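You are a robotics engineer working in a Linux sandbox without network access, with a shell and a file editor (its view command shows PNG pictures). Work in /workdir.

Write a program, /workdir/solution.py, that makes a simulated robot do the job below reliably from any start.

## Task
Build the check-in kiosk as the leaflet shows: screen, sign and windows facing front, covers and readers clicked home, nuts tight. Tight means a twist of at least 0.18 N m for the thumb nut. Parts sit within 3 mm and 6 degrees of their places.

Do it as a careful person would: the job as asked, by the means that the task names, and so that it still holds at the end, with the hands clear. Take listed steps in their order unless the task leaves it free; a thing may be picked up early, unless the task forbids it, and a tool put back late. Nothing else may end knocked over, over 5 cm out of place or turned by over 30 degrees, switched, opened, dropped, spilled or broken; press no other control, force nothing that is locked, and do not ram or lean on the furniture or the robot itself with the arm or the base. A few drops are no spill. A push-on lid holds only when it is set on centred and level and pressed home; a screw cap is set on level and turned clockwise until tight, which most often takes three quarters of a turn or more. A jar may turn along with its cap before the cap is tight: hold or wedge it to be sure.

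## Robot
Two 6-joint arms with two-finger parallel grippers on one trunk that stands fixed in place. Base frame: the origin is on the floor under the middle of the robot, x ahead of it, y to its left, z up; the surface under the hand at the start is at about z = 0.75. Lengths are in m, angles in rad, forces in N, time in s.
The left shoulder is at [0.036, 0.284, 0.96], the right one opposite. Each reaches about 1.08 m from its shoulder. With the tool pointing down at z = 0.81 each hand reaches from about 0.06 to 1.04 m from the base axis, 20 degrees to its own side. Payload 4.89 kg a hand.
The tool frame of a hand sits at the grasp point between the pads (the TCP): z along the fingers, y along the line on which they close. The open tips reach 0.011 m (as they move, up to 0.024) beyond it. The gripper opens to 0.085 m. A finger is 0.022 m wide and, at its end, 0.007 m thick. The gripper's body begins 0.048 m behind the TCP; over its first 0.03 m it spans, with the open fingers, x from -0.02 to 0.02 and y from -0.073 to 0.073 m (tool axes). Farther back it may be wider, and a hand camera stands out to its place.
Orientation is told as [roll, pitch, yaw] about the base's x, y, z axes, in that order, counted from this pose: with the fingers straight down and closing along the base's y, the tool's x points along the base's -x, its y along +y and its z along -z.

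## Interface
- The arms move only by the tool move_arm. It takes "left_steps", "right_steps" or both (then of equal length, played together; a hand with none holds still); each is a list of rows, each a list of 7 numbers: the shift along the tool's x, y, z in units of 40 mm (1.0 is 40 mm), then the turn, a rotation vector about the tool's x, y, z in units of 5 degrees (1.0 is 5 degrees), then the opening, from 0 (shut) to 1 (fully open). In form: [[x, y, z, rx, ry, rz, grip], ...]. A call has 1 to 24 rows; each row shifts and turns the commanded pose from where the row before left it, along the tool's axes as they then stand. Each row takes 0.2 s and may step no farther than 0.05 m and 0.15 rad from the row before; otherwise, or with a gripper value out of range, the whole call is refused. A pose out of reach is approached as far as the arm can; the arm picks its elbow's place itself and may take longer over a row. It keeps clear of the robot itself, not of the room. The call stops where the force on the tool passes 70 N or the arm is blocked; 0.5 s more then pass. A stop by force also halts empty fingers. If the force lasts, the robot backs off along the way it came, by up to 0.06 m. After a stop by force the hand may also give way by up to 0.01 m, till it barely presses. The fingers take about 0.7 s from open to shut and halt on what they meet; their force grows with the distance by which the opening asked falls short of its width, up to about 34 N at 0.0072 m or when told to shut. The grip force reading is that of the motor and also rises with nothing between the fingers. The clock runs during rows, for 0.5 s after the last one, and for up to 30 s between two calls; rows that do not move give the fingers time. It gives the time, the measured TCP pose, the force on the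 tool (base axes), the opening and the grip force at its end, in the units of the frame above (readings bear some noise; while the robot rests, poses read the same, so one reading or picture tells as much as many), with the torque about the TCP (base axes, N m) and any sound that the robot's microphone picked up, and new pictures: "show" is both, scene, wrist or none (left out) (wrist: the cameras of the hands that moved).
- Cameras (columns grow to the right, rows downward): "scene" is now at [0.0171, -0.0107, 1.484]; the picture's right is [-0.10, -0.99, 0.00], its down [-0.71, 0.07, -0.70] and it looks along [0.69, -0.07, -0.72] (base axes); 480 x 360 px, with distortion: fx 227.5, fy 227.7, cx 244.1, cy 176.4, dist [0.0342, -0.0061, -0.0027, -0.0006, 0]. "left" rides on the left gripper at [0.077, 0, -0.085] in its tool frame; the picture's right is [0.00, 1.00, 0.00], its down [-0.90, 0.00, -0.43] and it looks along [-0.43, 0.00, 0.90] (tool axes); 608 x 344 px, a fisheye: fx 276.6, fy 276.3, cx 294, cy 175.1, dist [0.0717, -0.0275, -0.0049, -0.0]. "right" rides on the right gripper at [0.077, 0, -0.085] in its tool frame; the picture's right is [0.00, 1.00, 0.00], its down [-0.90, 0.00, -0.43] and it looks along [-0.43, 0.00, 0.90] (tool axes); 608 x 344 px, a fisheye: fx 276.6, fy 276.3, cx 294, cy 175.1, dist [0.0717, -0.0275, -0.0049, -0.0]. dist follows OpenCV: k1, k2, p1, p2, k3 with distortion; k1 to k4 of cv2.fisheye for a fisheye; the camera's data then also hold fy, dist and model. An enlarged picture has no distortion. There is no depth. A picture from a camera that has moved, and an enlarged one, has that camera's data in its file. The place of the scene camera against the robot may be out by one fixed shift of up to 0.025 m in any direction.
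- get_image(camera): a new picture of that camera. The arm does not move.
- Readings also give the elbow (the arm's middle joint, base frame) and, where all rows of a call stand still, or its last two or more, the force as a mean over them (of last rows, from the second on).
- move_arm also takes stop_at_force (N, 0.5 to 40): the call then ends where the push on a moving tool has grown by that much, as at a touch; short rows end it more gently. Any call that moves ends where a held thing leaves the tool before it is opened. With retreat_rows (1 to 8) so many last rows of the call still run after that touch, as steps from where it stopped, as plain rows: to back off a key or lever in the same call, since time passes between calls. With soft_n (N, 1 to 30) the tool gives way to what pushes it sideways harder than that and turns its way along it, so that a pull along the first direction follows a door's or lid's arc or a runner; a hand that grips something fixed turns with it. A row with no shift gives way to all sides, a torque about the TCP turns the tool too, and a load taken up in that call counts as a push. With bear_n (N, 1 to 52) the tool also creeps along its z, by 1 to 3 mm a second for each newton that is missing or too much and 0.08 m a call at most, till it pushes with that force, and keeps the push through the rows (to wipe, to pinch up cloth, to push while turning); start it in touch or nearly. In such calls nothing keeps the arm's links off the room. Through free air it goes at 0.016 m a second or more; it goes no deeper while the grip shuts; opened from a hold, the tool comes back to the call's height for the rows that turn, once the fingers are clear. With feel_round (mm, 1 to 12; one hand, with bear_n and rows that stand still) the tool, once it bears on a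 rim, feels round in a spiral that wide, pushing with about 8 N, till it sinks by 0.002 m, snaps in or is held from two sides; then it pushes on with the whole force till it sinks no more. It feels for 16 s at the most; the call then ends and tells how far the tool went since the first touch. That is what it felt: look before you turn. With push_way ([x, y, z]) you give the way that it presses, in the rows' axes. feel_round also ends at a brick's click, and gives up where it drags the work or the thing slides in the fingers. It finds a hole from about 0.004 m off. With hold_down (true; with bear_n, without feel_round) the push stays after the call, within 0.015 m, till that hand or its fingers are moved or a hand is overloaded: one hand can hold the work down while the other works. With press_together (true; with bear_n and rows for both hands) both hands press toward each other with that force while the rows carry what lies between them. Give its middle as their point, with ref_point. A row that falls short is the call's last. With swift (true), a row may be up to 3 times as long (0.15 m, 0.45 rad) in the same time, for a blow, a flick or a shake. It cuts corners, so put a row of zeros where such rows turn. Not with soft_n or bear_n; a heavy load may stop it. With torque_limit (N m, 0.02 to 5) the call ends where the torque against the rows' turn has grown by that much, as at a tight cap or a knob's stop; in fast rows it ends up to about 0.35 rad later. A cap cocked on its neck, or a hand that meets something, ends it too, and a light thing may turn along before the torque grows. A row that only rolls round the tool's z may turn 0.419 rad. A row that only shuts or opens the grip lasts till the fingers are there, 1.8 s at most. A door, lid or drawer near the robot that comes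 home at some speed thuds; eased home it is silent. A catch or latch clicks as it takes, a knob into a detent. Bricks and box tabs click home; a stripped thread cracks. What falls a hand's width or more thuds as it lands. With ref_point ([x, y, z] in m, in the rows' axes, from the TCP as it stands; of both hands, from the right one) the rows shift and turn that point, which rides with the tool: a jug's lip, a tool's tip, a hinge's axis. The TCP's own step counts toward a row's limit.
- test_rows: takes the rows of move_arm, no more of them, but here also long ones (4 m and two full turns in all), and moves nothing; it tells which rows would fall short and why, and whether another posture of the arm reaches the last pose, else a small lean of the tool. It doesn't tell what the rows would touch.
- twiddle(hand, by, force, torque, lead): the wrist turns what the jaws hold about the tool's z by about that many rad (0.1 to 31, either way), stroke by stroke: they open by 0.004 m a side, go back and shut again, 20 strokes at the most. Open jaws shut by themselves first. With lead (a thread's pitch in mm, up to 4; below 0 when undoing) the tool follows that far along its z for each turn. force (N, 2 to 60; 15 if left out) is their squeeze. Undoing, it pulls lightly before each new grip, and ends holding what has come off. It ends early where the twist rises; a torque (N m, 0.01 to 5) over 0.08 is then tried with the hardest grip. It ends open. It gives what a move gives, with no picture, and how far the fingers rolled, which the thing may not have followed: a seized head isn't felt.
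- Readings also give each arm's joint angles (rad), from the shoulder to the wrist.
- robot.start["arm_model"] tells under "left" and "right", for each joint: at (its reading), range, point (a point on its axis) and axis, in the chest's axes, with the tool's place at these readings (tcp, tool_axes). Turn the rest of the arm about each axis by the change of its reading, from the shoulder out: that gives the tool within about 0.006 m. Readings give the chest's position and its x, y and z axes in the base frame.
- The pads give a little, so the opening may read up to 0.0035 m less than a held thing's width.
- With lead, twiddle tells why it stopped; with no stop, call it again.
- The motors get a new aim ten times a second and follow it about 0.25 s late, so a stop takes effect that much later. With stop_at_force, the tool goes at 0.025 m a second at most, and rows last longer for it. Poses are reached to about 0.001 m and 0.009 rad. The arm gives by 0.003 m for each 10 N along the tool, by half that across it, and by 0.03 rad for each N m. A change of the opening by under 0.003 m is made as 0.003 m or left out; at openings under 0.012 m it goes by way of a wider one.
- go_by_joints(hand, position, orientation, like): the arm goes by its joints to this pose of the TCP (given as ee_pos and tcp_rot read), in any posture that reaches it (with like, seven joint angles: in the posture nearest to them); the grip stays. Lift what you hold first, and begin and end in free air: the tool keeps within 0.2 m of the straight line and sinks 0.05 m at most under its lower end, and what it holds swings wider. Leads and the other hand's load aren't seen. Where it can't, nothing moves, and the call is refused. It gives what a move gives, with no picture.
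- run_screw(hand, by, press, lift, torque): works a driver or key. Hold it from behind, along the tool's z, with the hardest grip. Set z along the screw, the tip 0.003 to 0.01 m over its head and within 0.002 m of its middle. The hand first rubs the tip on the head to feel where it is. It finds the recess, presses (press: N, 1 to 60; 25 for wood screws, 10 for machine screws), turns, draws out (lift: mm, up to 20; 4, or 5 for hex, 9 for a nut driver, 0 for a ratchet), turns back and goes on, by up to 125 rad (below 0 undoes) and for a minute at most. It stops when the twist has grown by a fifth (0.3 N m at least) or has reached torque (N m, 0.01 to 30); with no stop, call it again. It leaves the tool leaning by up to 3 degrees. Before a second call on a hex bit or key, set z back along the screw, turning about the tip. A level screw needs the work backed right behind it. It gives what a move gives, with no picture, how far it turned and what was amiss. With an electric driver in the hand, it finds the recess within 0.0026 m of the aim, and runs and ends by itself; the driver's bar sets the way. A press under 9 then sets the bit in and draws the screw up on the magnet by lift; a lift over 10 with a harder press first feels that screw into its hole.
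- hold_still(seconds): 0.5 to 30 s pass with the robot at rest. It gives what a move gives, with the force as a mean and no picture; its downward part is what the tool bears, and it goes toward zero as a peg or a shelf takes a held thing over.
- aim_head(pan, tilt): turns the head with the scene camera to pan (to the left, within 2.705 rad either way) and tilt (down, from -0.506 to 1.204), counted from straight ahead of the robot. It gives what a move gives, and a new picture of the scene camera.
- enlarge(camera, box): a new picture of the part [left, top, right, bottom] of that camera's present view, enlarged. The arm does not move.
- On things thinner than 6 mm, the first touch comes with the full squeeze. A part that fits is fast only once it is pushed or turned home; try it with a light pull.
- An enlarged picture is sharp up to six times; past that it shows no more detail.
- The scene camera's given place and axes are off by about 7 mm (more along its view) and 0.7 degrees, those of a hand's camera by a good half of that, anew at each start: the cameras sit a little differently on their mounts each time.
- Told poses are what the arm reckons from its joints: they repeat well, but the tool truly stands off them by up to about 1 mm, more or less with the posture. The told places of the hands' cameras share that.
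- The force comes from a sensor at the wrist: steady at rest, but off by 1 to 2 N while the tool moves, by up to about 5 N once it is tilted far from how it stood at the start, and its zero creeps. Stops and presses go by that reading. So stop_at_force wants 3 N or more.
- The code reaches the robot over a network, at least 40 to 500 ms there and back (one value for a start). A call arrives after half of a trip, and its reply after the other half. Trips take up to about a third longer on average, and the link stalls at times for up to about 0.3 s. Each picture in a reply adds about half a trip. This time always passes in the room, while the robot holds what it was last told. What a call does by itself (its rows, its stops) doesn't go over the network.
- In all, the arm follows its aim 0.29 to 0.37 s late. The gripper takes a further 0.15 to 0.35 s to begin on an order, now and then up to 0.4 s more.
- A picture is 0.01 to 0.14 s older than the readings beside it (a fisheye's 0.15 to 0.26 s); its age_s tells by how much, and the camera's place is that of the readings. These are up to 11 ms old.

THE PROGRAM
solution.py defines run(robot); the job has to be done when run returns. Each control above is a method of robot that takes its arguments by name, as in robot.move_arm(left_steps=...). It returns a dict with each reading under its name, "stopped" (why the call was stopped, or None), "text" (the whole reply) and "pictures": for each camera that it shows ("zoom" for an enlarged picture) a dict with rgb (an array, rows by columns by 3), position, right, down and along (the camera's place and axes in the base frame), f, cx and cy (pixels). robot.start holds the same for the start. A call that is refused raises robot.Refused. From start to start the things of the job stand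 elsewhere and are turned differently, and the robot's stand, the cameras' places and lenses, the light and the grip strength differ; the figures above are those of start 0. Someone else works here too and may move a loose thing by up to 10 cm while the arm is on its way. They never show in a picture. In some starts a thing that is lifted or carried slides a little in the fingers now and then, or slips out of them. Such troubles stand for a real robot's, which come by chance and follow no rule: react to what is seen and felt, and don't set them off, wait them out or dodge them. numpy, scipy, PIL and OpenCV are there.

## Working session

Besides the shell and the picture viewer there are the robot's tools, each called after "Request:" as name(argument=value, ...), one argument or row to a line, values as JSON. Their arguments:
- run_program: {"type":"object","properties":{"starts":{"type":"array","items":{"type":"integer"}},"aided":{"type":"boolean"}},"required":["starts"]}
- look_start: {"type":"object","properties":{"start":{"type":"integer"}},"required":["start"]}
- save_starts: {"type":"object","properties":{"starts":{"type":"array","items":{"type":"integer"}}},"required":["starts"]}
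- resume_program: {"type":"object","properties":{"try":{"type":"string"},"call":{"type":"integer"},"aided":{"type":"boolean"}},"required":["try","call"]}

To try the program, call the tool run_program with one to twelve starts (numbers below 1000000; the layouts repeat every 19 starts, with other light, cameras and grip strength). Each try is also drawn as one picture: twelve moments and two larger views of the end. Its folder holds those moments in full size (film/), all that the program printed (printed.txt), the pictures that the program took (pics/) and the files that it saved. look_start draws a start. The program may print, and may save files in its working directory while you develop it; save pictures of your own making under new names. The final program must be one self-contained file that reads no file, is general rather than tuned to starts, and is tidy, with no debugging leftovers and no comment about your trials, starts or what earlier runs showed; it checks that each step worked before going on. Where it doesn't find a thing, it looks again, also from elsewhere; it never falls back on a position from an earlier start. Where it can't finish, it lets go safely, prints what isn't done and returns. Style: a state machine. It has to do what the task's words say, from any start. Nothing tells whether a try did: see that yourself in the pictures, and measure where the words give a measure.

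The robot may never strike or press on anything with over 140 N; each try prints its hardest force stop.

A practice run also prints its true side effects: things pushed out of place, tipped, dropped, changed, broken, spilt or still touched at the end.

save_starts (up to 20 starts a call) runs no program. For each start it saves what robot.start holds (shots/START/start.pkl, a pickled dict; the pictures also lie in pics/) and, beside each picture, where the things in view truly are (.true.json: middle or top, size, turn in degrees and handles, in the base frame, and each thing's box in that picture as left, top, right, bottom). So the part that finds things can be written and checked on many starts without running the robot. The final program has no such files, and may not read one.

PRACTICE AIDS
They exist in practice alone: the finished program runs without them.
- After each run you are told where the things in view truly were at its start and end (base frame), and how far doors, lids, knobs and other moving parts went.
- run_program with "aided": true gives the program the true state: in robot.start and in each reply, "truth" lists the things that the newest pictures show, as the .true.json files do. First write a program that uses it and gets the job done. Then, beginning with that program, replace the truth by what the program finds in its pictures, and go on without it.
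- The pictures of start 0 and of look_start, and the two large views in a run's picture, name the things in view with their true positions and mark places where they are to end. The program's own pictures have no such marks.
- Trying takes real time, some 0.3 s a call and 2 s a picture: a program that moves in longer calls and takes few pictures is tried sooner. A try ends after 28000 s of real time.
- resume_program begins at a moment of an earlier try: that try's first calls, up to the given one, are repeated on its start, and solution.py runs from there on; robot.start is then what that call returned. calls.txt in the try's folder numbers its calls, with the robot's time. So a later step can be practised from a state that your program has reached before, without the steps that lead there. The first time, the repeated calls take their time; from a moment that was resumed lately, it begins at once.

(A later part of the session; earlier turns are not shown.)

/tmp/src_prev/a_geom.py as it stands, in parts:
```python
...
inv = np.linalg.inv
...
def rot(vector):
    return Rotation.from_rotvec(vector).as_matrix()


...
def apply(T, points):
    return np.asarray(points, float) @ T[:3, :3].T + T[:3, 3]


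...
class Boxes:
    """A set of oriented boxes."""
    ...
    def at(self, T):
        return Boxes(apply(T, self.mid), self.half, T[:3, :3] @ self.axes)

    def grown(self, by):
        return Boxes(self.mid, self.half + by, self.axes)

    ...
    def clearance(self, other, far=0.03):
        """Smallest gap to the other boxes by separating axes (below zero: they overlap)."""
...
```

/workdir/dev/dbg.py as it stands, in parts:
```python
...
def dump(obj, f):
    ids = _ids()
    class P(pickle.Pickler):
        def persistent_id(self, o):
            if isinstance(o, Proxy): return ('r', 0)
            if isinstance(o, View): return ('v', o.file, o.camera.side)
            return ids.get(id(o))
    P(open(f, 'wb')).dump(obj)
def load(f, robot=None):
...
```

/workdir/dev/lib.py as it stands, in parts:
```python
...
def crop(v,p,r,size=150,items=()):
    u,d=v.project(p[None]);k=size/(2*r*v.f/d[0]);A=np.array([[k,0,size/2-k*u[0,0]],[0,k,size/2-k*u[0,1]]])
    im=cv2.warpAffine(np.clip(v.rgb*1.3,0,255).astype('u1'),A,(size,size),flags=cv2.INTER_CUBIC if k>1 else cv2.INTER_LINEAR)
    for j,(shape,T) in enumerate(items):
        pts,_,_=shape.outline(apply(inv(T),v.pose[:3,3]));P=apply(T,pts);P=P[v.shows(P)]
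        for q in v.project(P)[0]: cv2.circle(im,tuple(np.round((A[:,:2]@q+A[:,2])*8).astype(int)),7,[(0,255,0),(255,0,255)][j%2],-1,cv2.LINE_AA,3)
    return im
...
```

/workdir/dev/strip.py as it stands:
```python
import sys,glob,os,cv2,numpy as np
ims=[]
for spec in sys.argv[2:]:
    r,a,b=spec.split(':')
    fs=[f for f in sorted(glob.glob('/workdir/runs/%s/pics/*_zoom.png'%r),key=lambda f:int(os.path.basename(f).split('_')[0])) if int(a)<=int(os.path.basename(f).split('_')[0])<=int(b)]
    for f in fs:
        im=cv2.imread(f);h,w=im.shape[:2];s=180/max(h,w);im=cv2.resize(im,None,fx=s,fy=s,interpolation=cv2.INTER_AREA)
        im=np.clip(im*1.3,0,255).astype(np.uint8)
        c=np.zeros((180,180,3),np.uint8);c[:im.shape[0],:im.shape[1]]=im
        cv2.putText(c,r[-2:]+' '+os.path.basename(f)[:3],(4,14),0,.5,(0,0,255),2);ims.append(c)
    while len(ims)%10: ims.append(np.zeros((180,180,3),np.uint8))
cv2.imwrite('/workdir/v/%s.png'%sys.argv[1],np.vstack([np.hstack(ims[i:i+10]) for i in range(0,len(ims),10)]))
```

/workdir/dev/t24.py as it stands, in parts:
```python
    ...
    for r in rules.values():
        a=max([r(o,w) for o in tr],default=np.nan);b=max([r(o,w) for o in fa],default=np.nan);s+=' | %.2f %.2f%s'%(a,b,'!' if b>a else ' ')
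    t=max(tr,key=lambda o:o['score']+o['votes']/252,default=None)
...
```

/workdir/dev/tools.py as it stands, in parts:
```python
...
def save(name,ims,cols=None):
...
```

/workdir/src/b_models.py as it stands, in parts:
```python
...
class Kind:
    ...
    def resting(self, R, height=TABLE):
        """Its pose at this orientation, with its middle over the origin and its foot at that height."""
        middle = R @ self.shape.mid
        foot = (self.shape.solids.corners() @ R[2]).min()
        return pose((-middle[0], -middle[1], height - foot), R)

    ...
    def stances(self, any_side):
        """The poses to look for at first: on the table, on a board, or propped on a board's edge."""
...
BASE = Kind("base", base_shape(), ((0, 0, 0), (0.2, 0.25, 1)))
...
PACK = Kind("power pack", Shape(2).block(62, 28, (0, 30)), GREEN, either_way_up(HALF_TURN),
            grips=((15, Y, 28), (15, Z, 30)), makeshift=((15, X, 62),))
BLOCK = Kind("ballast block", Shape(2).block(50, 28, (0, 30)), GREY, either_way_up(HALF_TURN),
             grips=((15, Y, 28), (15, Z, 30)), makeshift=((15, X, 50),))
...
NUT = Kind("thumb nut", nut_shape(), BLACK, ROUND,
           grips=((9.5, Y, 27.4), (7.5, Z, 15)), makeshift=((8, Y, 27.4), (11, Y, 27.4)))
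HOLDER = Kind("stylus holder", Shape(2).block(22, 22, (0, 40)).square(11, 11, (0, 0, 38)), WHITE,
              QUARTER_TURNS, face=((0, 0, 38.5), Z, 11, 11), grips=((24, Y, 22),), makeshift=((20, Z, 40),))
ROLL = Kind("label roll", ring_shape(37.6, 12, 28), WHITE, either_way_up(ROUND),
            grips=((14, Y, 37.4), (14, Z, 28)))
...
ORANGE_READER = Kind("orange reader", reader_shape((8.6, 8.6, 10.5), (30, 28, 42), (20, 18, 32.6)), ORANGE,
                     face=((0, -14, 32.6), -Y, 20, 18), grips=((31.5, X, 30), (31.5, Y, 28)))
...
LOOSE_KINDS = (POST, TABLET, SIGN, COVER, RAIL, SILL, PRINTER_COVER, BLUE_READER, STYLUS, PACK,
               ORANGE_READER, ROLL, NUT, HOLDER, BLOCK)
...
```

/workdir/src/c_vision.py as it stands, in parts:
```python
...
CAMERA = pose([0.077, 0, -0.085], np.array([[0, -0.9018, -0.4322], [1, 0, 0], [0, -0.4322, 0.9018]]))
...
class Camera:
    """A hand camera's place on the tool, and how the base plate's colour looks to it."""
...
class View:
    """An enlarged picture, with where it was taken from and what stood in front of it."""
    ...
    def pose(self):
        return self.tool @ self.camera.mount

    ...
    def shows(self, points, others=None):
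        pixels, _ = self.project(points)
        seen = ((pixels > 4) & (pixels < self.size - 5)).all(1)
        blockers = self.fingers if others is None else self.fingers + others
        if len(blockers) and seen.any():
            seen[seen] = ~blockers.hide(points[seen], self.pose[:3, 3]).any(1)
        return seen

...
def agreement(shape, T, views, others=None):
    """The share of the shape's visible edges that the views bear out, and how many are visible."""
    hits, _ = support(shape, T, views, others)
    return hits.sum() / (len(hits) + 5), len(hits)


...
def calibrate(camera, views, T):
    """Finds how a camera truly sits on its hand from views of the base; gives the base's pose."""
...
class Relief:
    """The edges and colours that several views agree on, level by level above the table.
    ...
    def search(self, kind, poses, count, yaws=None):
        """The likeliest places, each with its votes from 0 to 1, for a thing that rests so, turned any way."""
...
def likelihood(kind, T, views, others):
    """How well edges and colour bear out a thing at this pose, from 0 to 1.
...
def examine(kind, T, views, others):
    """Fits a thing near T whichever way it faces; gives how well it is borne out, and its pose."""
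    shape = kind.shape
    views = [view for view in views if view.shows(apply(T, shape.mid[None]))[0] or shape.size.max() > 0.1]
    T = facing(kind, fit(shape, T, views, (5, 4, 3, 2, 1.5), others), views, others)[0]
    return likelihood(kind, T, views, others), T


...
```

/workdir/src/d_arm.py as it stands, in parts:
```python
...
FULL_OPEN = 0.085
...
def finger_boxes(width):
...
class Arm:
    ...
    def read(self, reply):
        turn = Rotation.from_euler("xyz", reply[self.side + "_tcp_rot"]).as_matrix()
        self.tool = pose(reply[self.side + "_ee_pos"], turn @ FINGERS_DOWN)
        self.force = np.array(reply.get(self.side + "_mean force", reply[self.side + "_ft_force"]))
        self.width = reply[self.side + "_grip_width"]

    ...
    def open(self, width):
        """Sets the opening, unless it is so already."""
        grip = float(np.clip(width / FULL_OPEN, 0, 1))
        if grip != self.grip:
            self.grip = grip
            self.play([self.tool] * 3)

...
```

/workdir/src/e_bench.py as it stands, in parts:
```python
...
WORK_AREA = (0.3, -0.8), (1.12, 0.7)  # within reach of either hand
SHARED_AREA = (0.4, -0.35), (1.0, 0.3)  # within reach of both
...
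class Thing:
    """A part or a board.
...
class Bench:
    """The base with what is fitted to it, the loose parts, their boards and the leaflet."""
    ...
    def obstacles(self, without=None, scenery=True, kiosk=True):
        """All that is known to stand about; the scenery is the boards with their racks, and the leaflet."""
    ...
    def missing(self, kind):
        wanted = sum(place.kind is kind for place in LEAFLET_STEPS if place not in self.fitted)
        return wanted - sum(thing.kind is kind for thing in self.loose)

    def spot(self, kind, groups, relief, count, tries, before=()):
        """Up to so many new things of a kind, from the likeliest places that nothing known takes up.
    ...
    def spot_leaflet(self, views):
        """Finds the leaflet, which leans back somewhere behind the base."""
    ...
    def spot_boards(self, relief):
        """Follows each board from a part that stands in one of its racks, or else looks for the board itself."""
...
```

View /workdir/v/a.png

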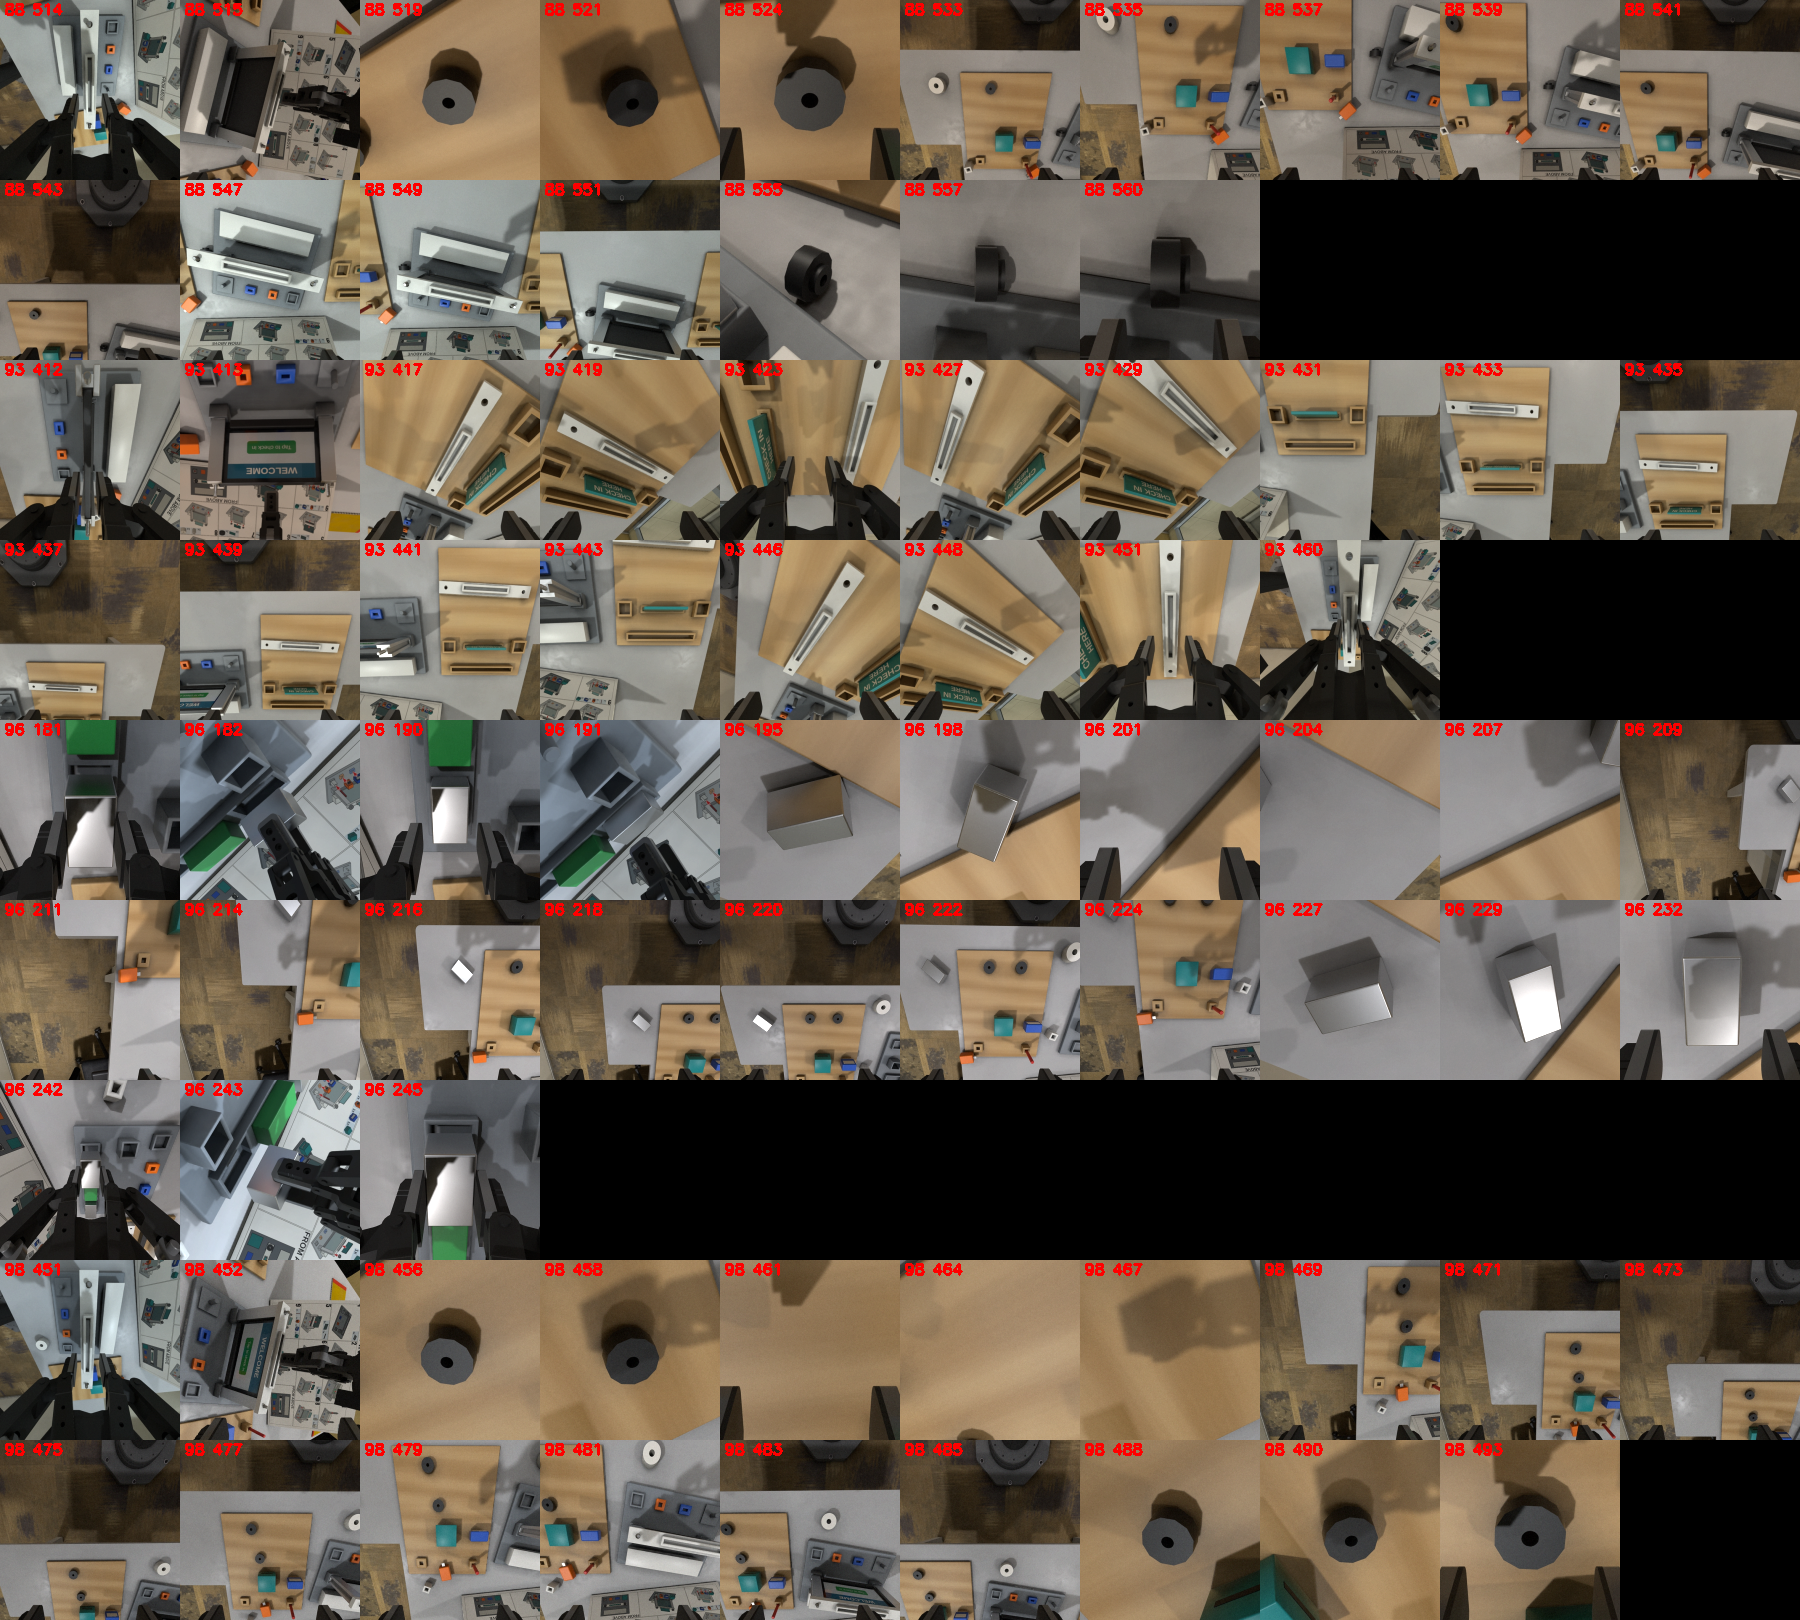

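View /workdir/v/b.png

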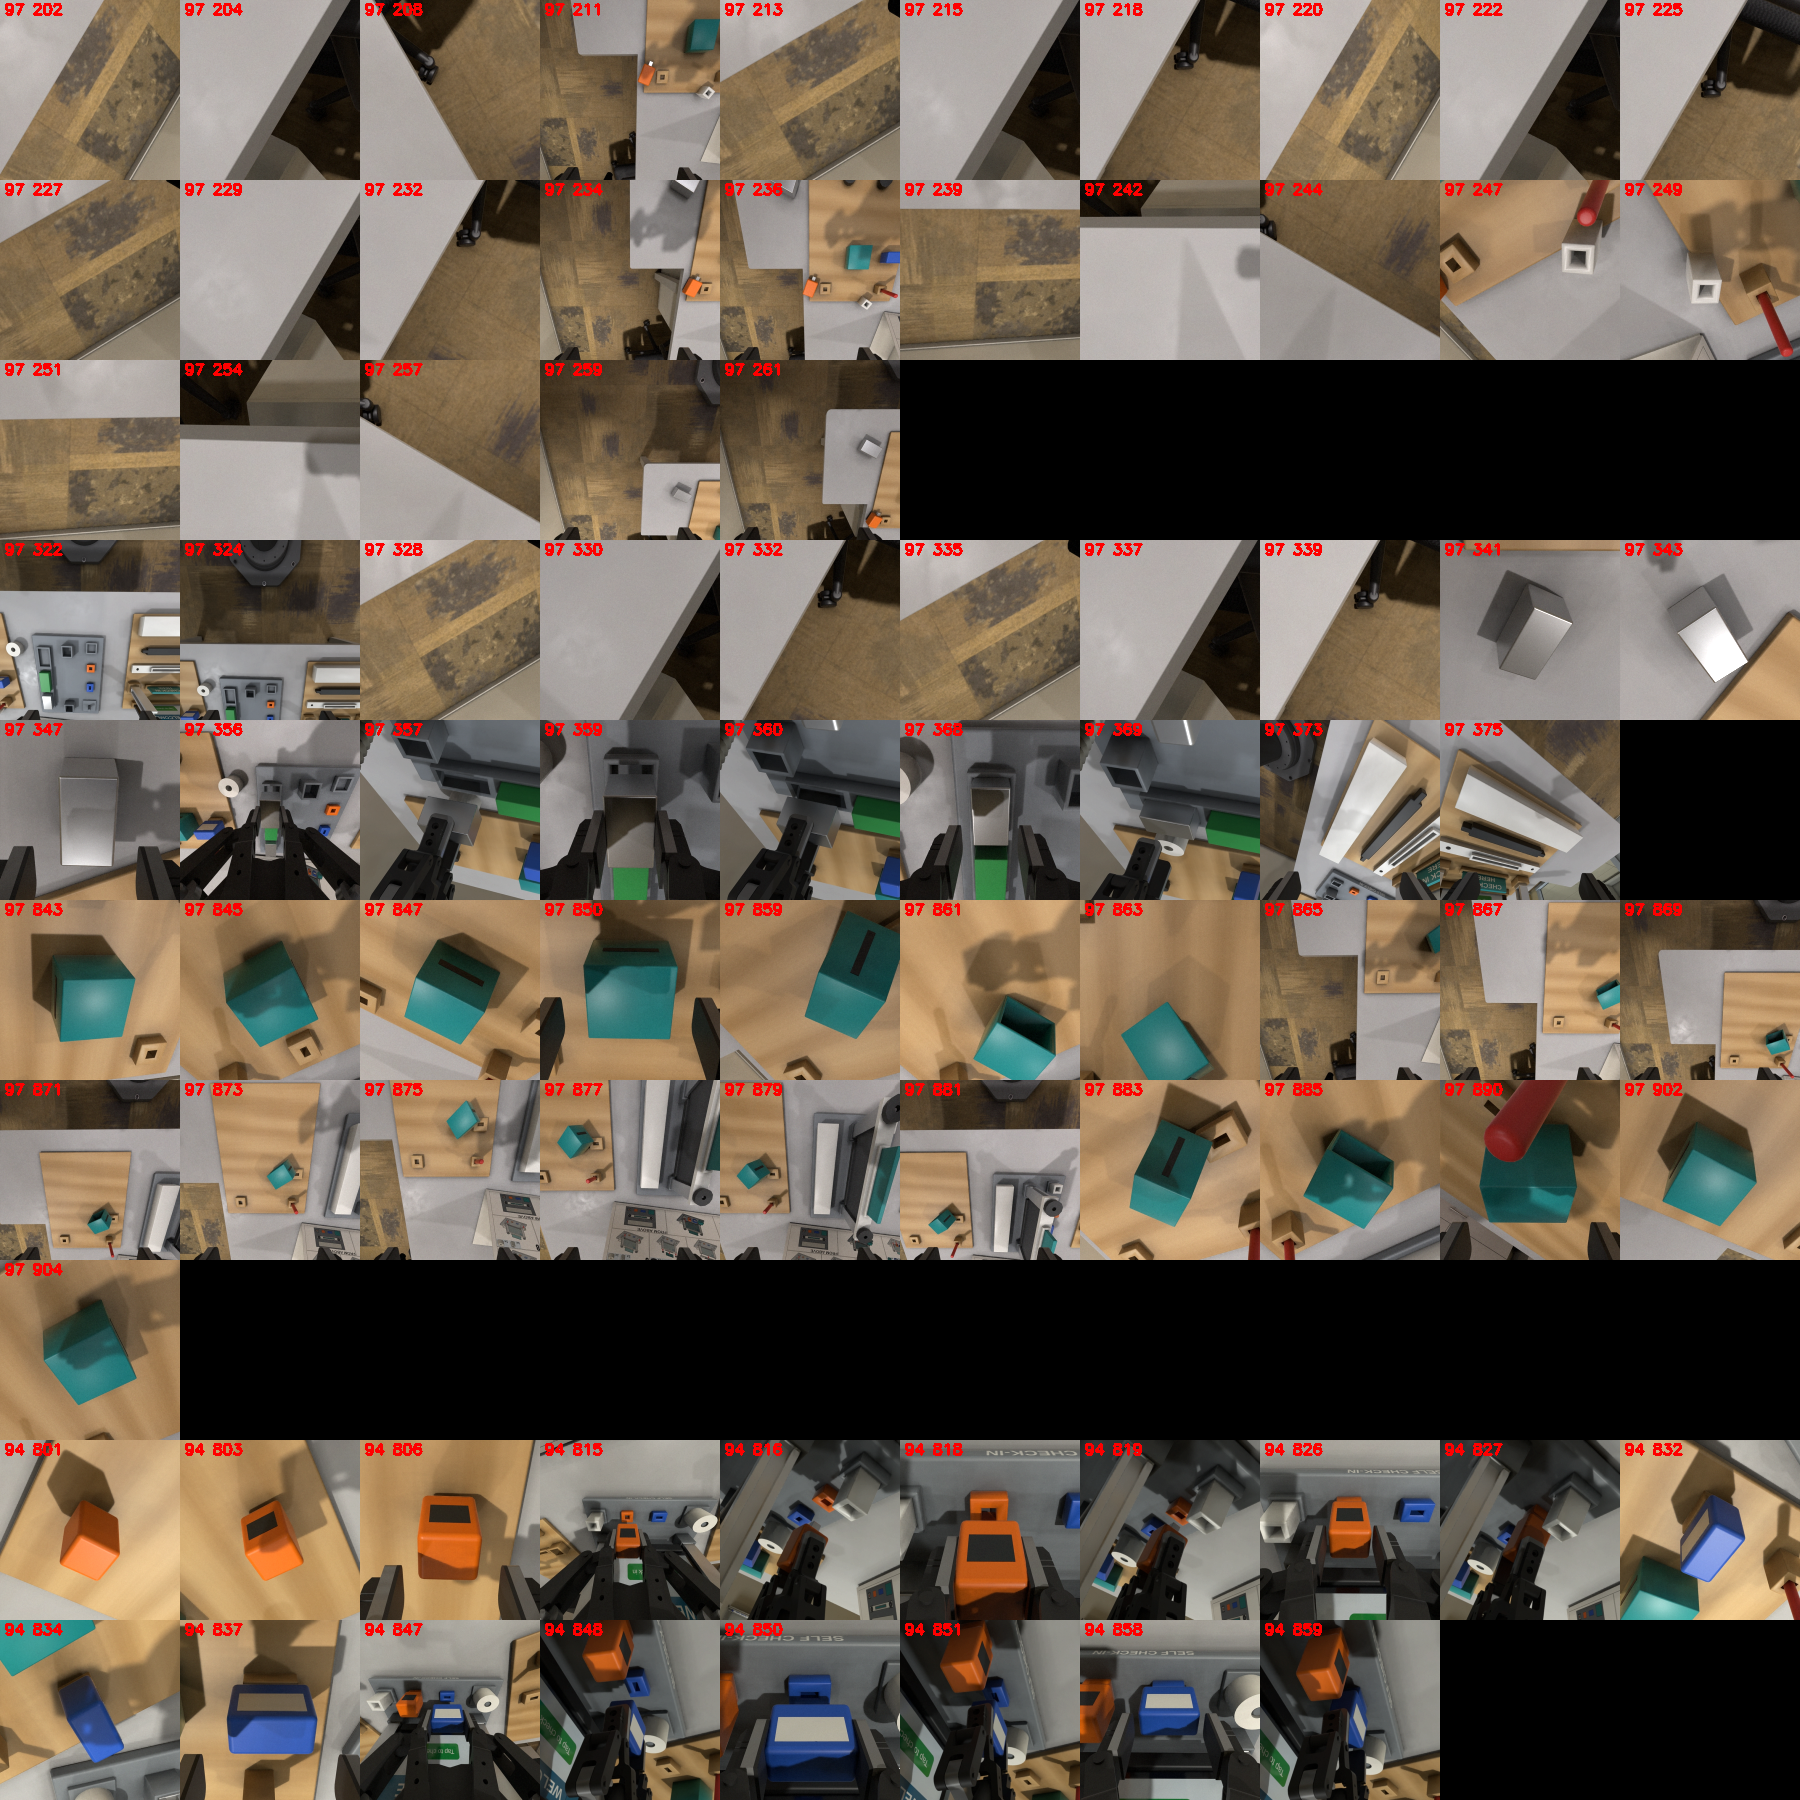

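```bash
cd /workdir; cat dev/lib.py | head -40; cat dev/t25.py; cat > dev/rp.py <<'E'
exec(open('/workdir/dev/lib.py').read())
import json,pickle
np.set_printoptions(precision=3,suppress=True,linewidth=200)
def nums(r): return sorted(int(os.path.basename(f).split('_')[0]) for f in glob.glob('/workdir/runs/%s/pics/*_zoom.json'%r))
def pic(r,n,cam):
    f='/workdir/runs/%s/pics/%03d_zoom'%(r,n);d=json.load(open(f+'.json'));d['rgb']=cv2.imread(f+'.png')[...,::-1]
    R=Rotation.from_matrix(np.c_[d['right'],d['down'],d['along']]).as_matrix()
    tool=pose(d['position'],R)@inv(CAMERA)
    return View(d,tool,cam,finger_boxes(FULL_OPEN).grown(.002).at(tool))
def rebuild(r):
    ns=nums(r);R,L=Camera(),Camera()
    first=[pic(r,n,R) for n in ns[:16]]+[pic(r,n,L) for n in ns[16:32]]
    b=Bench();k=32
    for cam in (L,R):
        own=[v for v in first if v.camera is cam]
        base=Relief(own,*SHARED_AREA).search(BASE,[BASE.resting(np.eye(3))],1)[0][1]
        vs=[pic(r,ns[k],cam)];k+=1
        while ns[k]-ns[k-1]<=3 and len(vs)<7: vs.append(pic(r,ns[k],cam));k+=1
        b.base=calibrate(cam,vs,base);print(len(vs),agreement(BASE.shape,b.base,vs))
    b.spot_leaflet(first)
    return b,first,R,L
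E
cat > dev/t29.py <<'E'
exec(open('/workdir/dev/rp.py').read())
r=sys.argv[1];t0=time.time()
b,first,R,L=rebuild(r);relief=Relief(first,*WORK_AREA)
for kind in LOOSE_KINDS[:-1]:
    b.loose+=b.spot(kind,[kind.stances(kind in (PACK, BLOCK, HOLDER, ORANGE_READER, ROLL))],relief,b.missing(kind),12)
print([(t.kind.name,t.middle) for t in b.loose])
kind=BLOCK;known,taken=b.obstacles(),b.obstacles(scenery=False)
free=(e for e in relief.search(kind,kind.stances(True),300) if kind.shape.solids.at(e[1]).clearance(taken)>-0.012)
out=[]
for votes,T in itertools.islice(free,30):
    s,T=examine(kind,T,relief.views,known);out.append((votes,s,T));print('%.2f %.2f'%(votes,s),apply(T,kind.shape.mid),T[2,:3])
pickle.dump((out,R.mount,R.plate,L.mount,L.plate,b.base,[(LOOSE_KINDS.index(t.kind),t.pose) for t in b.loose]),open('/tmp/%s.pkl'%r,'wb'));print(time.time()-t0)
E
OMP_NUM_THREADS=1 timeout 550 python dev/t29.py 058_start97
```

```text
import sys,pickle,glob,os,time; sys.path.insert(0,'/workdir/dev')
from tools import save,ortho
from collections import defaultdict
for f in sorted(glob.glob('/workdir/src/*.py')): exec(compile(open(f).read(),f,'exec'))
np.set_printoptions(precision=3,suppress=True,linewidth=200)
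def draw(v,items,gain=1.3,size=None):
    im=np.clip(v.rgb*float(gain),0,255).astype('u1')
    for k,(shape,T) in enumerate(items):
        pts,_,_=shape.outline(apply(inv(T),v.pose[:3,3]));P=apply(T,pts);P=P[v.shows(P)]
        for u in v.project(P)[0]: cv2.circle(im,tuple(np.round(u*8).astype(int)),9,[(0,255,0),(255,0,255),(0,255,255)][k%3],-1,cv2.LINE_AA,3)
    return im if size is None else cv2.resize(im,(size,size),interpolation=cv2.INTER_AREA)
def drawboxes(im,v,B,col=(255,255,0)):
    C=B.corners().reshape(-1,8,3)
    for c in C:
        u=v.project(c)[0]
        for i in range(8):
            for b in(1,2,4):
                if not i&b: cv2.line(im,tuple(np.round(u[i]).astype(int)),tuple(np.round(u[i|b]).astype(int)),col,1,cv2.LINE_AA)
    return im
def loadviews(f):
    d=pickle.load(open(f,'rb'));M={'left':Camera(),'right':Camera()};V=defaultdict(list)
    for p in d['views']:
        fb=finger_boxes(p['w']);fb.half+=.002
        v=View(p,p['tool'],M[p['side']],fb.at(p['tool']));v.p=p;v.side=p['side'];V[p['tag']].append(v)
    return V,M,d['truth']
def loadall(st):
    V,M,truth=loadviews(f'runs/008_start{st}/pics.pkl');cal=pickle.load(open(f'runs/008_start{st}/cal.pkl','rb'))
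    for s in M: M[s].mount,M[s].plate,B=cal[s]
    return V,M,truth,loadbench(st)
KINDS={k.name:k for k in LOOSE_KINDS}
def loadbench(st):
    d=pickle.load(open(f'runs/008_start{st}/bench.pkl','rb'));b=Bench();b.base=d['base'];b.leaflet=Boxes(*d['fix'])[1:]
    b.loose=[Thing(KINDS[n],T) for n,T in d['loose']];b.boards=[Thing(KINDS[n],T) for n,T in d['boards']]
    return b
def crop(v,p,r,size=150,items=()):
    u,d=v.project(p[None]);k=size/(2*r*v.f/d[0]);A=np.array([[k,0,size/2-k*u[0,0]],[0,k,size/2-k*u[0,1]]])
    im=cv2.warpAffine(np.clip(v.rgb*1.3,0,255).astype('u1'),A,(size,size),flags=cv2.INTER_CUBIC if k>1 else cv2.INTER_LINEAR)
    for j,(shape,T) in enumerate(items):
        pts,_,_=shape.outline(apply(inv(T),v.pose[:3,3]));P=apply(T,pts);P=P[v.shows(P)]
        for q in v.project(P)[0]: cv2.circle(im,tuple(np.round((A[:,:2]@q+A[:,2])*8).astype(int)),7,[(0,255,0),(255,0,255)][j%2],-1,cv2.LINE_AA,3)
# the survey again, against the truth at the start
exec(open('/workdir/dev/ld.py').read())
TR=dict(NAMES);TR.update({PRINTER_COVER:'printer cover',BLUE_READER:'card reader',ORANGE_READER:'ticket scanner'})
for run in sys.argv[1:]:
    t0=time.time();n=[int(l.split()[0]) for l in open(R_(run)+'/log.txt') if ' NEXT ' in l][0]
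    job,st=S_(run,n);V=job.first_views;b=Bench();b.base=job.bench.base;b.leaflet=job.bench.leaflet
    b.spot_parts(Relief(V,*WORK_AREA));truth=[t for v in V for t in v.truth or []];bad=[]
    for x in b.loose:
        ts=[norm(x.middle-t['centre']) for t in truth if t['name']==TR[x.kind]];old=min(norm(x.middle-o.middle) for o in job.bench.loose if o.kind is x.kind)
        if old>.004 or (ts and min(ts)>.008): bad.append('%s old %.0f true %.0f'%(x.kind.name,old*1e3,min(ts or [np.nan])*1e3))
    print(run,len(b.loose),len(job.bench.loose),bad,'%.0fs'%(time.time()-t0),flush=True)
    del job,V,b
4 (np.float64(0.8183254009778408), 2975)
3 (np.float64(0.814429852543897), 2198)
[('post', array([0.765, 0.181, 0.844])), ('post', array([0.764, 0.372, 0.843])), ('tablet', array([0.829, 0.277, 0.81 ])), ('sign', array([0.763, 0.276, 0.782])), ('ballast cover', array([0.584, 0.275, 0.776])), ('rail', array([0.702, 0.276, 0.769])), ('sill', array([0.649, 0.276, 0.767])), ('printer cover', array([ 0.734, -0.311,  0.775])), ('blue reader', array([ 0.735, -0.23 ,  0.779])), ('stylus', array([ 0.812, -0.236,  0.8  ])), ('power pack', array([ 0.71 , -0.519,  0.761])), ('orange reader', array([ 0.803, -0.426,  0.768])), ('label roll', array([ 0.64 , -0.171,  0.76 ])), ('thumb nut', array([ 0.588, -0.271,  0.763])), ('thumb nut', array([ 0.582, -0.345,  0.763])), ('stylus holder', array([ 0.848, -0.274,  0.774]))]
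0.60 0.60 [ 0.59  -0.482  0.761] [0.007 0.037 0.999]
0.50 0.12 [0.85  0.288 0.779] [-0.006  0.996  0.087]
0.50 0.35 [0.941 0.052 0.771] [0.058 0.063 0.996]
0.49 0.12 [0.523 0.354 0.772] [-0.034 -0.556  0.831]
0.49 0.36 [ 1.088 -0.465  0.771] [-0.083  0.035  0.996]
0.49 0.17 [0.843 0.267 0.776] [-0.009  0.929  0.371]
0.49 0.27 [ 0.887 -0.055  0.765] [ 0.185  0.847 -0.498]
0.48 0.12 [0.523 0.37  0.773] [-0.019 -0.556  0.831]
0.48 0.29 [0.839 0.231 0.77 ] [ 0.072 -0.05   0.996]
0.47 0.13 [0.522 0.338 0.766] [-0.001 -0.225  0.974]
0.47 0.37 [ 0.924 -0.122  0.781] [-0.973  0.084  0.215]
0.47 0.32 [0.958 0.185 0.763] [0.045 0.27  0.962]
0.47 0.15 [ 0.742 -0.127  0.763] [-0.004  0.21   0.978]
0.47 0.19 [0.843 0.253 0.776] [-0.005  0.93   0.369]
0.47 0.16 [0.853 0.3   0.775] [-0.011  0.992 -0.128]
0.47 0.19 [ 0.882 -0.093  0.766] [-0.117  0.916  0.385]
0.47 0.11 [0.522 0.318 0.767] [ 0.011 -0.236  0.972]
0.47 0.25 [ 0.884 -0.033  0.773] [ 0.117  0.911 -0.396]
0.47 0.18 [ 0.886 -0.069  0.765] [-0.025  0.851  0.525]
0.47 0.38 [ 0.551 -0.148  0.763] [-0.028  0.999 -0.026]
0.46 0.24 [ 0.878 -0.106  0.774] [ 0.066 -0.451 -0.89 ]
0.45 0.23 [ 0.889 -0.014  0.77 ] [0.026 0.87  0.492]
0.45 0.24 [0.838 0.278 0.78 ] [ 0.014 -0.007  1.   ]
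0.45 0.37 [0.944 0.035 0.779] [-0.968  0.157  0.197]
0.45 0.14 [0.522 0.226 0.766] [ 0.044 -0.258  0.965]
0.45 0.20 [0.952 0.17  0.76 ] [-0.093  0.316  0.944]
0.45 0.13 [0.522 0.205 0.767] [ 0.055 -0.262  0.964]
0.45 0.37 [ 0.914 -0.111  0.77 ] [-0.01  -0.166  0.986]
0.45 0.19 [ 0.667 -0.125  0.768] [-0.005  0.981  0.194]
0.45 0.19 [ 0.892 -0.001  0.771] [0.084 0.529 0.845]
164.0115842819214
```

```bash
cd /workdir; cat > dev/t30.py <<'E'
exec(open('/workdir/dev/rp.py').read())
r='058_start97'
for n in nums(r)[28:50]+[n for n in nums(r) if 195<n<345 and not 259<=n<=324]:
    v=pic(r,n,Camera());e=v.pose;ray=e[:3,:3]@np.r_[(v.size/2-v.centre)/v.f,1]
    print(n,e[:3,3],(e[:3,3]+ray*(0.765-e[2,3])/ray[2])[:2],int(v.f))
E
OMP_NUM_THREADS=1 python dev/t30.py
```

```text
78 [0.741 0.079 1.153] [0.763 0.077] 453
80 [0.702 0.04  1.153] [0.727 0.041] 453
83 [0.573 0.041 1.153] [0.595 0.039] 453
85 [0.443 0.041 1.154] [0.466 0.041] 453
88 [ 0.647 -0.027  1.116] [ 0.719 -0.027] 643
90 [ 0.51  -0.027  1.025] [ 0.706 -0.027] 608
93 [ 0.635 -0.209  1.052] [ 0.747 -0.067] 591
95 [ 0.742 -0.059  1.057] [ 0.742 -0.046] 522
99 [0.742 0.009 1.107] [ 0.742 -0.007] 605
101 [0.704 0.188 1.035] [0.735 0.006] 608
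104 [0.816 0.029 1.053] [ 0.76  -0.014] 539
109 [ 0.642 -0.025  1.117] [ 0.714 -0.025] 639
112 [ 0.504 -0.025  1.024] [ 0.7   -0.024] 605
114 [ 0.697 -0.251  1.052] [ 0.73  -0.057] 643
116 [ 0.736 -0.054  1.057] [ 0.738 -0.043] 522
120 [0.737 0.011 1.107] [ 0.737 -0.005] 608
123 [0.683 0.18  1.035] [0.734 0.009] 598
127 [ 0.812 -0.081  1.054] [ 0.754 -0.038] 539
132 [ 0.686 -0.391  0.954] [ 0.71  -0.513] 1041
134 [ 0.647 -0.635  0.953] [ 0.708 -0.525] 1042
138 [ 0.661 -0.466  0.921] [ 0.712 -0.519] 981
149 [ 0.661 -0.093  0.926] [ 0.771 -0.095] 281
196 [0.7   0.158 0.917] [ 0.813 -0.107] 1039
202 [ 1.051 -0.337  0.962] [ 1.102 -0.465] 1147
204 [ 1.04  -0.586  0.961] [ 1.104 -0.452] 1135
208 [ 1.073 -0.461  1.004] [ 1.101 -0.467] 1136
211 [ 0.824 -0.471  1.155] [ 0.843 -0.469] 451
213 [ 1.036 -0.343  0.983] [ 1.087 -0.48 ] 1133
215 [ 1.024 -0.59   0.982] [ 1.094 -0.443] 1136
218 [ 1.056 -0.467  1.024] [ 1.087 -0.464] 1136
220 [ 1.055 -0.336  0.954] [ 1.104 -0.459] 1135
222 [ 1.045 -0.585  0.954] [ 1.105 -0.456] 1135
225 [ 1.055 -0.462  0.993] [ 1.104 -0.459] 1145
227 [ 1.018 -0.339  1.015] [ 1.077 -0.5  ] 1137
229 [ 1.006 -0.589  1.015] [ 1.087 -0.418] 1136
232 [ 1.038 -0.465  1.056] [ 1.074 -0.462] 1135
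234 [ 0.744 -0.6    1.154] [ 0.763 -0.6  ] 451
236 [ 0.744 -0.43   1.153] [ 0.763 -0.429] 451
239 [ 0.933 -0.333  1.024] [ 0.99  -0.494] 1133
242 [ 0.922 -0.58   1.023] [ 0.996 -0.422] 1139
244 [ 0.975 -0.459  1.067] [ 0.981 -0.465] 1145
247 [ 0.773 -0.186  1.004] [ 0.852 -0.329] 1136
249 [ 0.812 -0.43   1.006] [ 0.845 -0.273] 1145
251 [ 0.961 -0.334  0.97 ] [ 1.008 -0.463] 1135
254 [ 0.952 -0.581  0.97 ] [ 1.009 -0.456] 1145
257 [ 1.004 -0.459  1.012] [ 1.009 -0.465] 1135
328 [ 1.016 -0.339  1.012] [ 1.075 -0.497] 1136
330 [ 1.004 -0.589  1.012] [ 1.085 -0.42 ] 1136
332 [ 1.037 -0.466  1.054] [ 1.072 -0.461] 1136
335 [ 1.034 -0.342  0.982] [ 1.087 -0.48 ] 1135
337 [ 1.023 -0.591  0.983] [ 1.093 -0.444] 1147
339 [ 1.055 -0.467  1.023] [ 1.086 -0.465] 1126
341 [ 0.56  -0.353  0.952] [ 0.593 -0.476] 1136
343 [ 0.531 -0.601  0.953] [ 0.588 -0.488] 1145
```

```bash
cd /workdir; sed -i 's/ns\[k\]-ns\[k-1\]<=3 and/ns[k]-ns[k-1]<=4 and/' dev/rp.py; cat > dev/t29.py <<'E'
exec(open('/workdir/dev/rp.py').read())
r=sys.argv[1];t0=time.time()
b,first,R,L=rebuild(r);relief=Relief(first,*WORK_AREA)
for kind in LOOSE_KINDS[:-1]:
    b.loose+=b.spot(kind,[kind.stances(kind in (PACK, BLOCK, HOLDER, ORANGE_READER, ROLL))],relief,b.missing(kind),12)
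print([(t.kind.name,t.middle) for t in b.loose])
kind=BLOCK;known,taken=b.obstacles(),b.obstacles(scenery=False)
free=(e for e in relief.search(kind,kind.stances(True),300) if kind.shape.solids.at(e[1]).clearance(taken)>-0.012)
out=[]
for votes,T in itertools.islice(free,20):
    s,T=examine(kind,T,relief.views,known);out.append((votes,s,T));m=apply(T,kind.shape.mid);print('%.2f %.2f'%(votes,s),m,T[2,:3],sum(v.shows(m[None])[0] for v in first))
b.spot_boards(relief)
pickle.dump((out,R.mount,R.plate,L.mount,L.plate,b.base,[(LOOSE_KINDS.index(t.kind),t.pose) for t in b.loose],[t.pose for t in b.boards],(b.leaflet.mid,b.leaflet.half,b.leaflet.axes)),open('/tmp/%s.pkl'%r,'wb'));print(time.time()-t0)
E
OMP_NUM_THREADS=1 timeout 550 python dev/t29.py 058_start97
```

```text
7 (np.float64(0.8137595547267741), 5167)
7 (np.float64(0.7914211427343767), 5160)
[('post', array([0.765, 0.181, 0.844])), ('post', array([0.764, 0.372, 0.844])), ('tablet', array([0.83 , 0.278, 0.809])), ('sign', array([0.763, 0.276, 0.783])), ('ballast cover', array([0.584, 0.275, 0.777])), ('rail', array([0.702, 0.276, 0.769])), ('sill', array([0.649, 0.276, 0.768])), ('printer cover', array([ 0.738, -0.313,  0.779])), ('blue reader', array([ 0.74 , -0.23 ,  0.782])), ('stylus', array([ 0.816, -0.237,  0.805])), ('power pack', array([ 0.715, -0.521,  0.765])), ('orange reader', array([ 0.807, -0.428,  0.773])), ('label roll', array([ 0.644, -0.173,  0.764])), ('thumb nut', array([ 0.593, -0.273,  0.767])), ('thumb nut', array([ 0.587, -0.347,  0.767])), ('stylus holder', array([ 0.852, -0.275,  0.779]))]
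0.80 0.62 [ 0.594 -0.484  0.765] [-0.012  0.033  0.999] 9
0.65 0.48 [ 0.557 -0.147  0.764] [-0.048 -0.003  0.999] 8
0.55 0.00 [0.941 0.051 0.76 ] [-0.084  0.249  0.965] 6
0.52 0.20 [ 0.886 -0.026  0.775] [-0.094 -0.473 -0.876] 7
0.51 0.24 [ 0.887 -0.045  0.768] [ 0.064  0.888 -0.454] 8
0.51 0.28 [ 0.886 -0.062  0.762] [ 0.108  0.909 -0.403] 9
0.51 0.21 [ 0.884 -0.081  0.757] [ 0.122  0.977 -0.176] 9
0.49 0.21 [ 0.881 -0.098  0.759] [0.007 0.988 0.157] 9
0.49 0.21 [ 0.744 -0.125  0.766] [0.002 0.163 0.987] 11
0.49 0.13 [ 0.887 -0.008  0.772] [-0.076  0.95  -0.303] 8
0.49 0.33 [0.85  0.296 0.782] [ 0.001  0.004 -1.   ] 11
0.48 0.16 [0.848 0.27  0.785] [-0.002 -0.154 -0.988] 10
0.48 0.27 [0.957 0.193 0.769] [0.391 0.29  0.874] 6
0.48 0.19 [ 0.88  -0.118  0.77 ] [ 0.011  0.949 -0.316] 8
0.47 0.10 [0.524 0.355 0.773] [ 0.022 -0.533  0.846] 6
0.47 0.26 [0.937 0.036 0.764] [-0.007  0.971 -0.239] 6
0.46 0.26 [0.839 0.234 0.771] [ 0.06  -0.037  0.998] 8
0.46 0.19 [0.889 0.006 0.771] [ 0.005 -0.486 -0.874] 8
0.46 0.52 [ 1.094 -0.466  0.775] [-0.045  0.03   0.999] 2
0.46 0.11 [0.846 0.249 0.746] [-0.044 -0.033  0.998] 10
168.91634035110474
```

```bash
cd /workdir; cat > dev/t31.py <<'E'
exec(open('/workdir/dev/rp.py').read())
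r='058_start97';out,rm,rp,lm,lp,base,loose,boards,leaf=pickle.load(open('/tmp/%s.pkl'%r,'rb'))
R,L=Camera(),Camera();R.mount,R.plate,L.mount,L.plate=rm,rp,lm,lp
ns=nums(r);first=[pic(r,n,R) for n in ns[:16]]+[pic(r,n,L) for n in ns[16:32]]
b=Bench();b.base=base;b.loose=[Thing(LOOSE_KINDS[k],T) for k,T in loose];b.leaflet=Boxes(*leaf);known=b.obstacles()
rel=Relief(first,(0.5,-0.56),(0.68,-0.40))
for kind in (BLOCK,HOLDER,ROLL,PACK,NUT):
    for votes,T in rel.search(kind,kind.stances(kind is not NUT),2):
        s,T2=examine(kind,T,first,known);print(kind.name,'%.2f %.2f raw %.2f'%(votes,s,likelihood(kind,T,first,known)),apply(T,kind.shape.mid),apply(T2,kind.shape.mid),T[2,:3])
T=rel.search(BLOCK,BLOCK.stances(True),1)[0][1];rng=np.random.default_rng(0);M=pose(BLOCK.shape.mid)
print([round(examine(BLOCK,T@M@pose(rng.normal(0,.0012,3),rot(rng.normal(0,.05,3)))@inv(M),first,known)[0],2) for _ in range(20)])
m=apply(T,BLOCK.shape.mid);ims=[crop(v,m,.05,200,[(BLOCK.shape,out[0][2])]) for v in first if v.shows(m[None])[0]]
save('a',ims,5)
E
OMP_NUM_THREADS=1 python dev/t31.py; python dev/strip.py b 058_start97:130:200 058_start97:700:800
```

```text
ballast block 0.80 0.62 raw 0.59 [ 0.594 -0.484  0.765] [ 0.594 -0.484  0.765] [0. 0. 1.]
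ballast block 0.42 0.25 raw 0.23 [ 0.6   -0.47   0.765] [ 0.6   -0.47   0.765] [0. 0. 1.]
stylus holder 0.50 0.39 raw 0.24 [ 0.592 -0.486  0.77 ] [ 0.59  -0.486  0.768] [0. 1. 0.]
stylus holder 0.40 0.33 raw 0.24 [ 0.598 -0.47   0.766] [ 0.597 -0.468  0.765] [-0.     0.969  0.247]
label roll 0.42 0.28 raw 0.27 [ 0.598 -0.48   0.778] [ 0.598 -0.48   0.776] [ 0.415  0.878 -0.24 ]
label roll 0.39 0.35 raw 0.27 [ 0.59  -0.492  0.769] [ 0.591 -0.491  0.765] [0. 1. 0.]
power pack 0.29 0.22 raw 0.18 [ 0.598 -0.476  0.765] [ 0.597 -0.477  0.764] [0. 0. 1.]
power pack 0.26 0.24 raw 0.23 [ 0.592 -0.49   0.765] [ 0.592 -0.489  0.764] [0. 0. 1.]
thumb nut 0.22 0.19 raw 0.18 [ 0.59  -0.494  0.771] [ 0.591 -0.493  0.773] [0. 0. 1.]
thumb nut 0.21 0.20 raw 0.17 [ 0.598 -0.474  0.771] [ 0.599 -0.475  0.773] [0. 0. 1.]
[np.float64(0.62), np.float64(0.59), np.float64(0.6), np.float64(0.61), np.float64(0.62), np.float64(0.62), np.float64(0.62), np.float64(0.61), np.float64(0.59), np.float64(0.62), np.float64(0.6), np.float64(0.59), np.float64(0.6), np.float64(0.62), np.float64(0.62), np.float64(0.61), np.float64(0.6), np.float64(0.6), np.float64(0.62), np.float64(0.62)]
```

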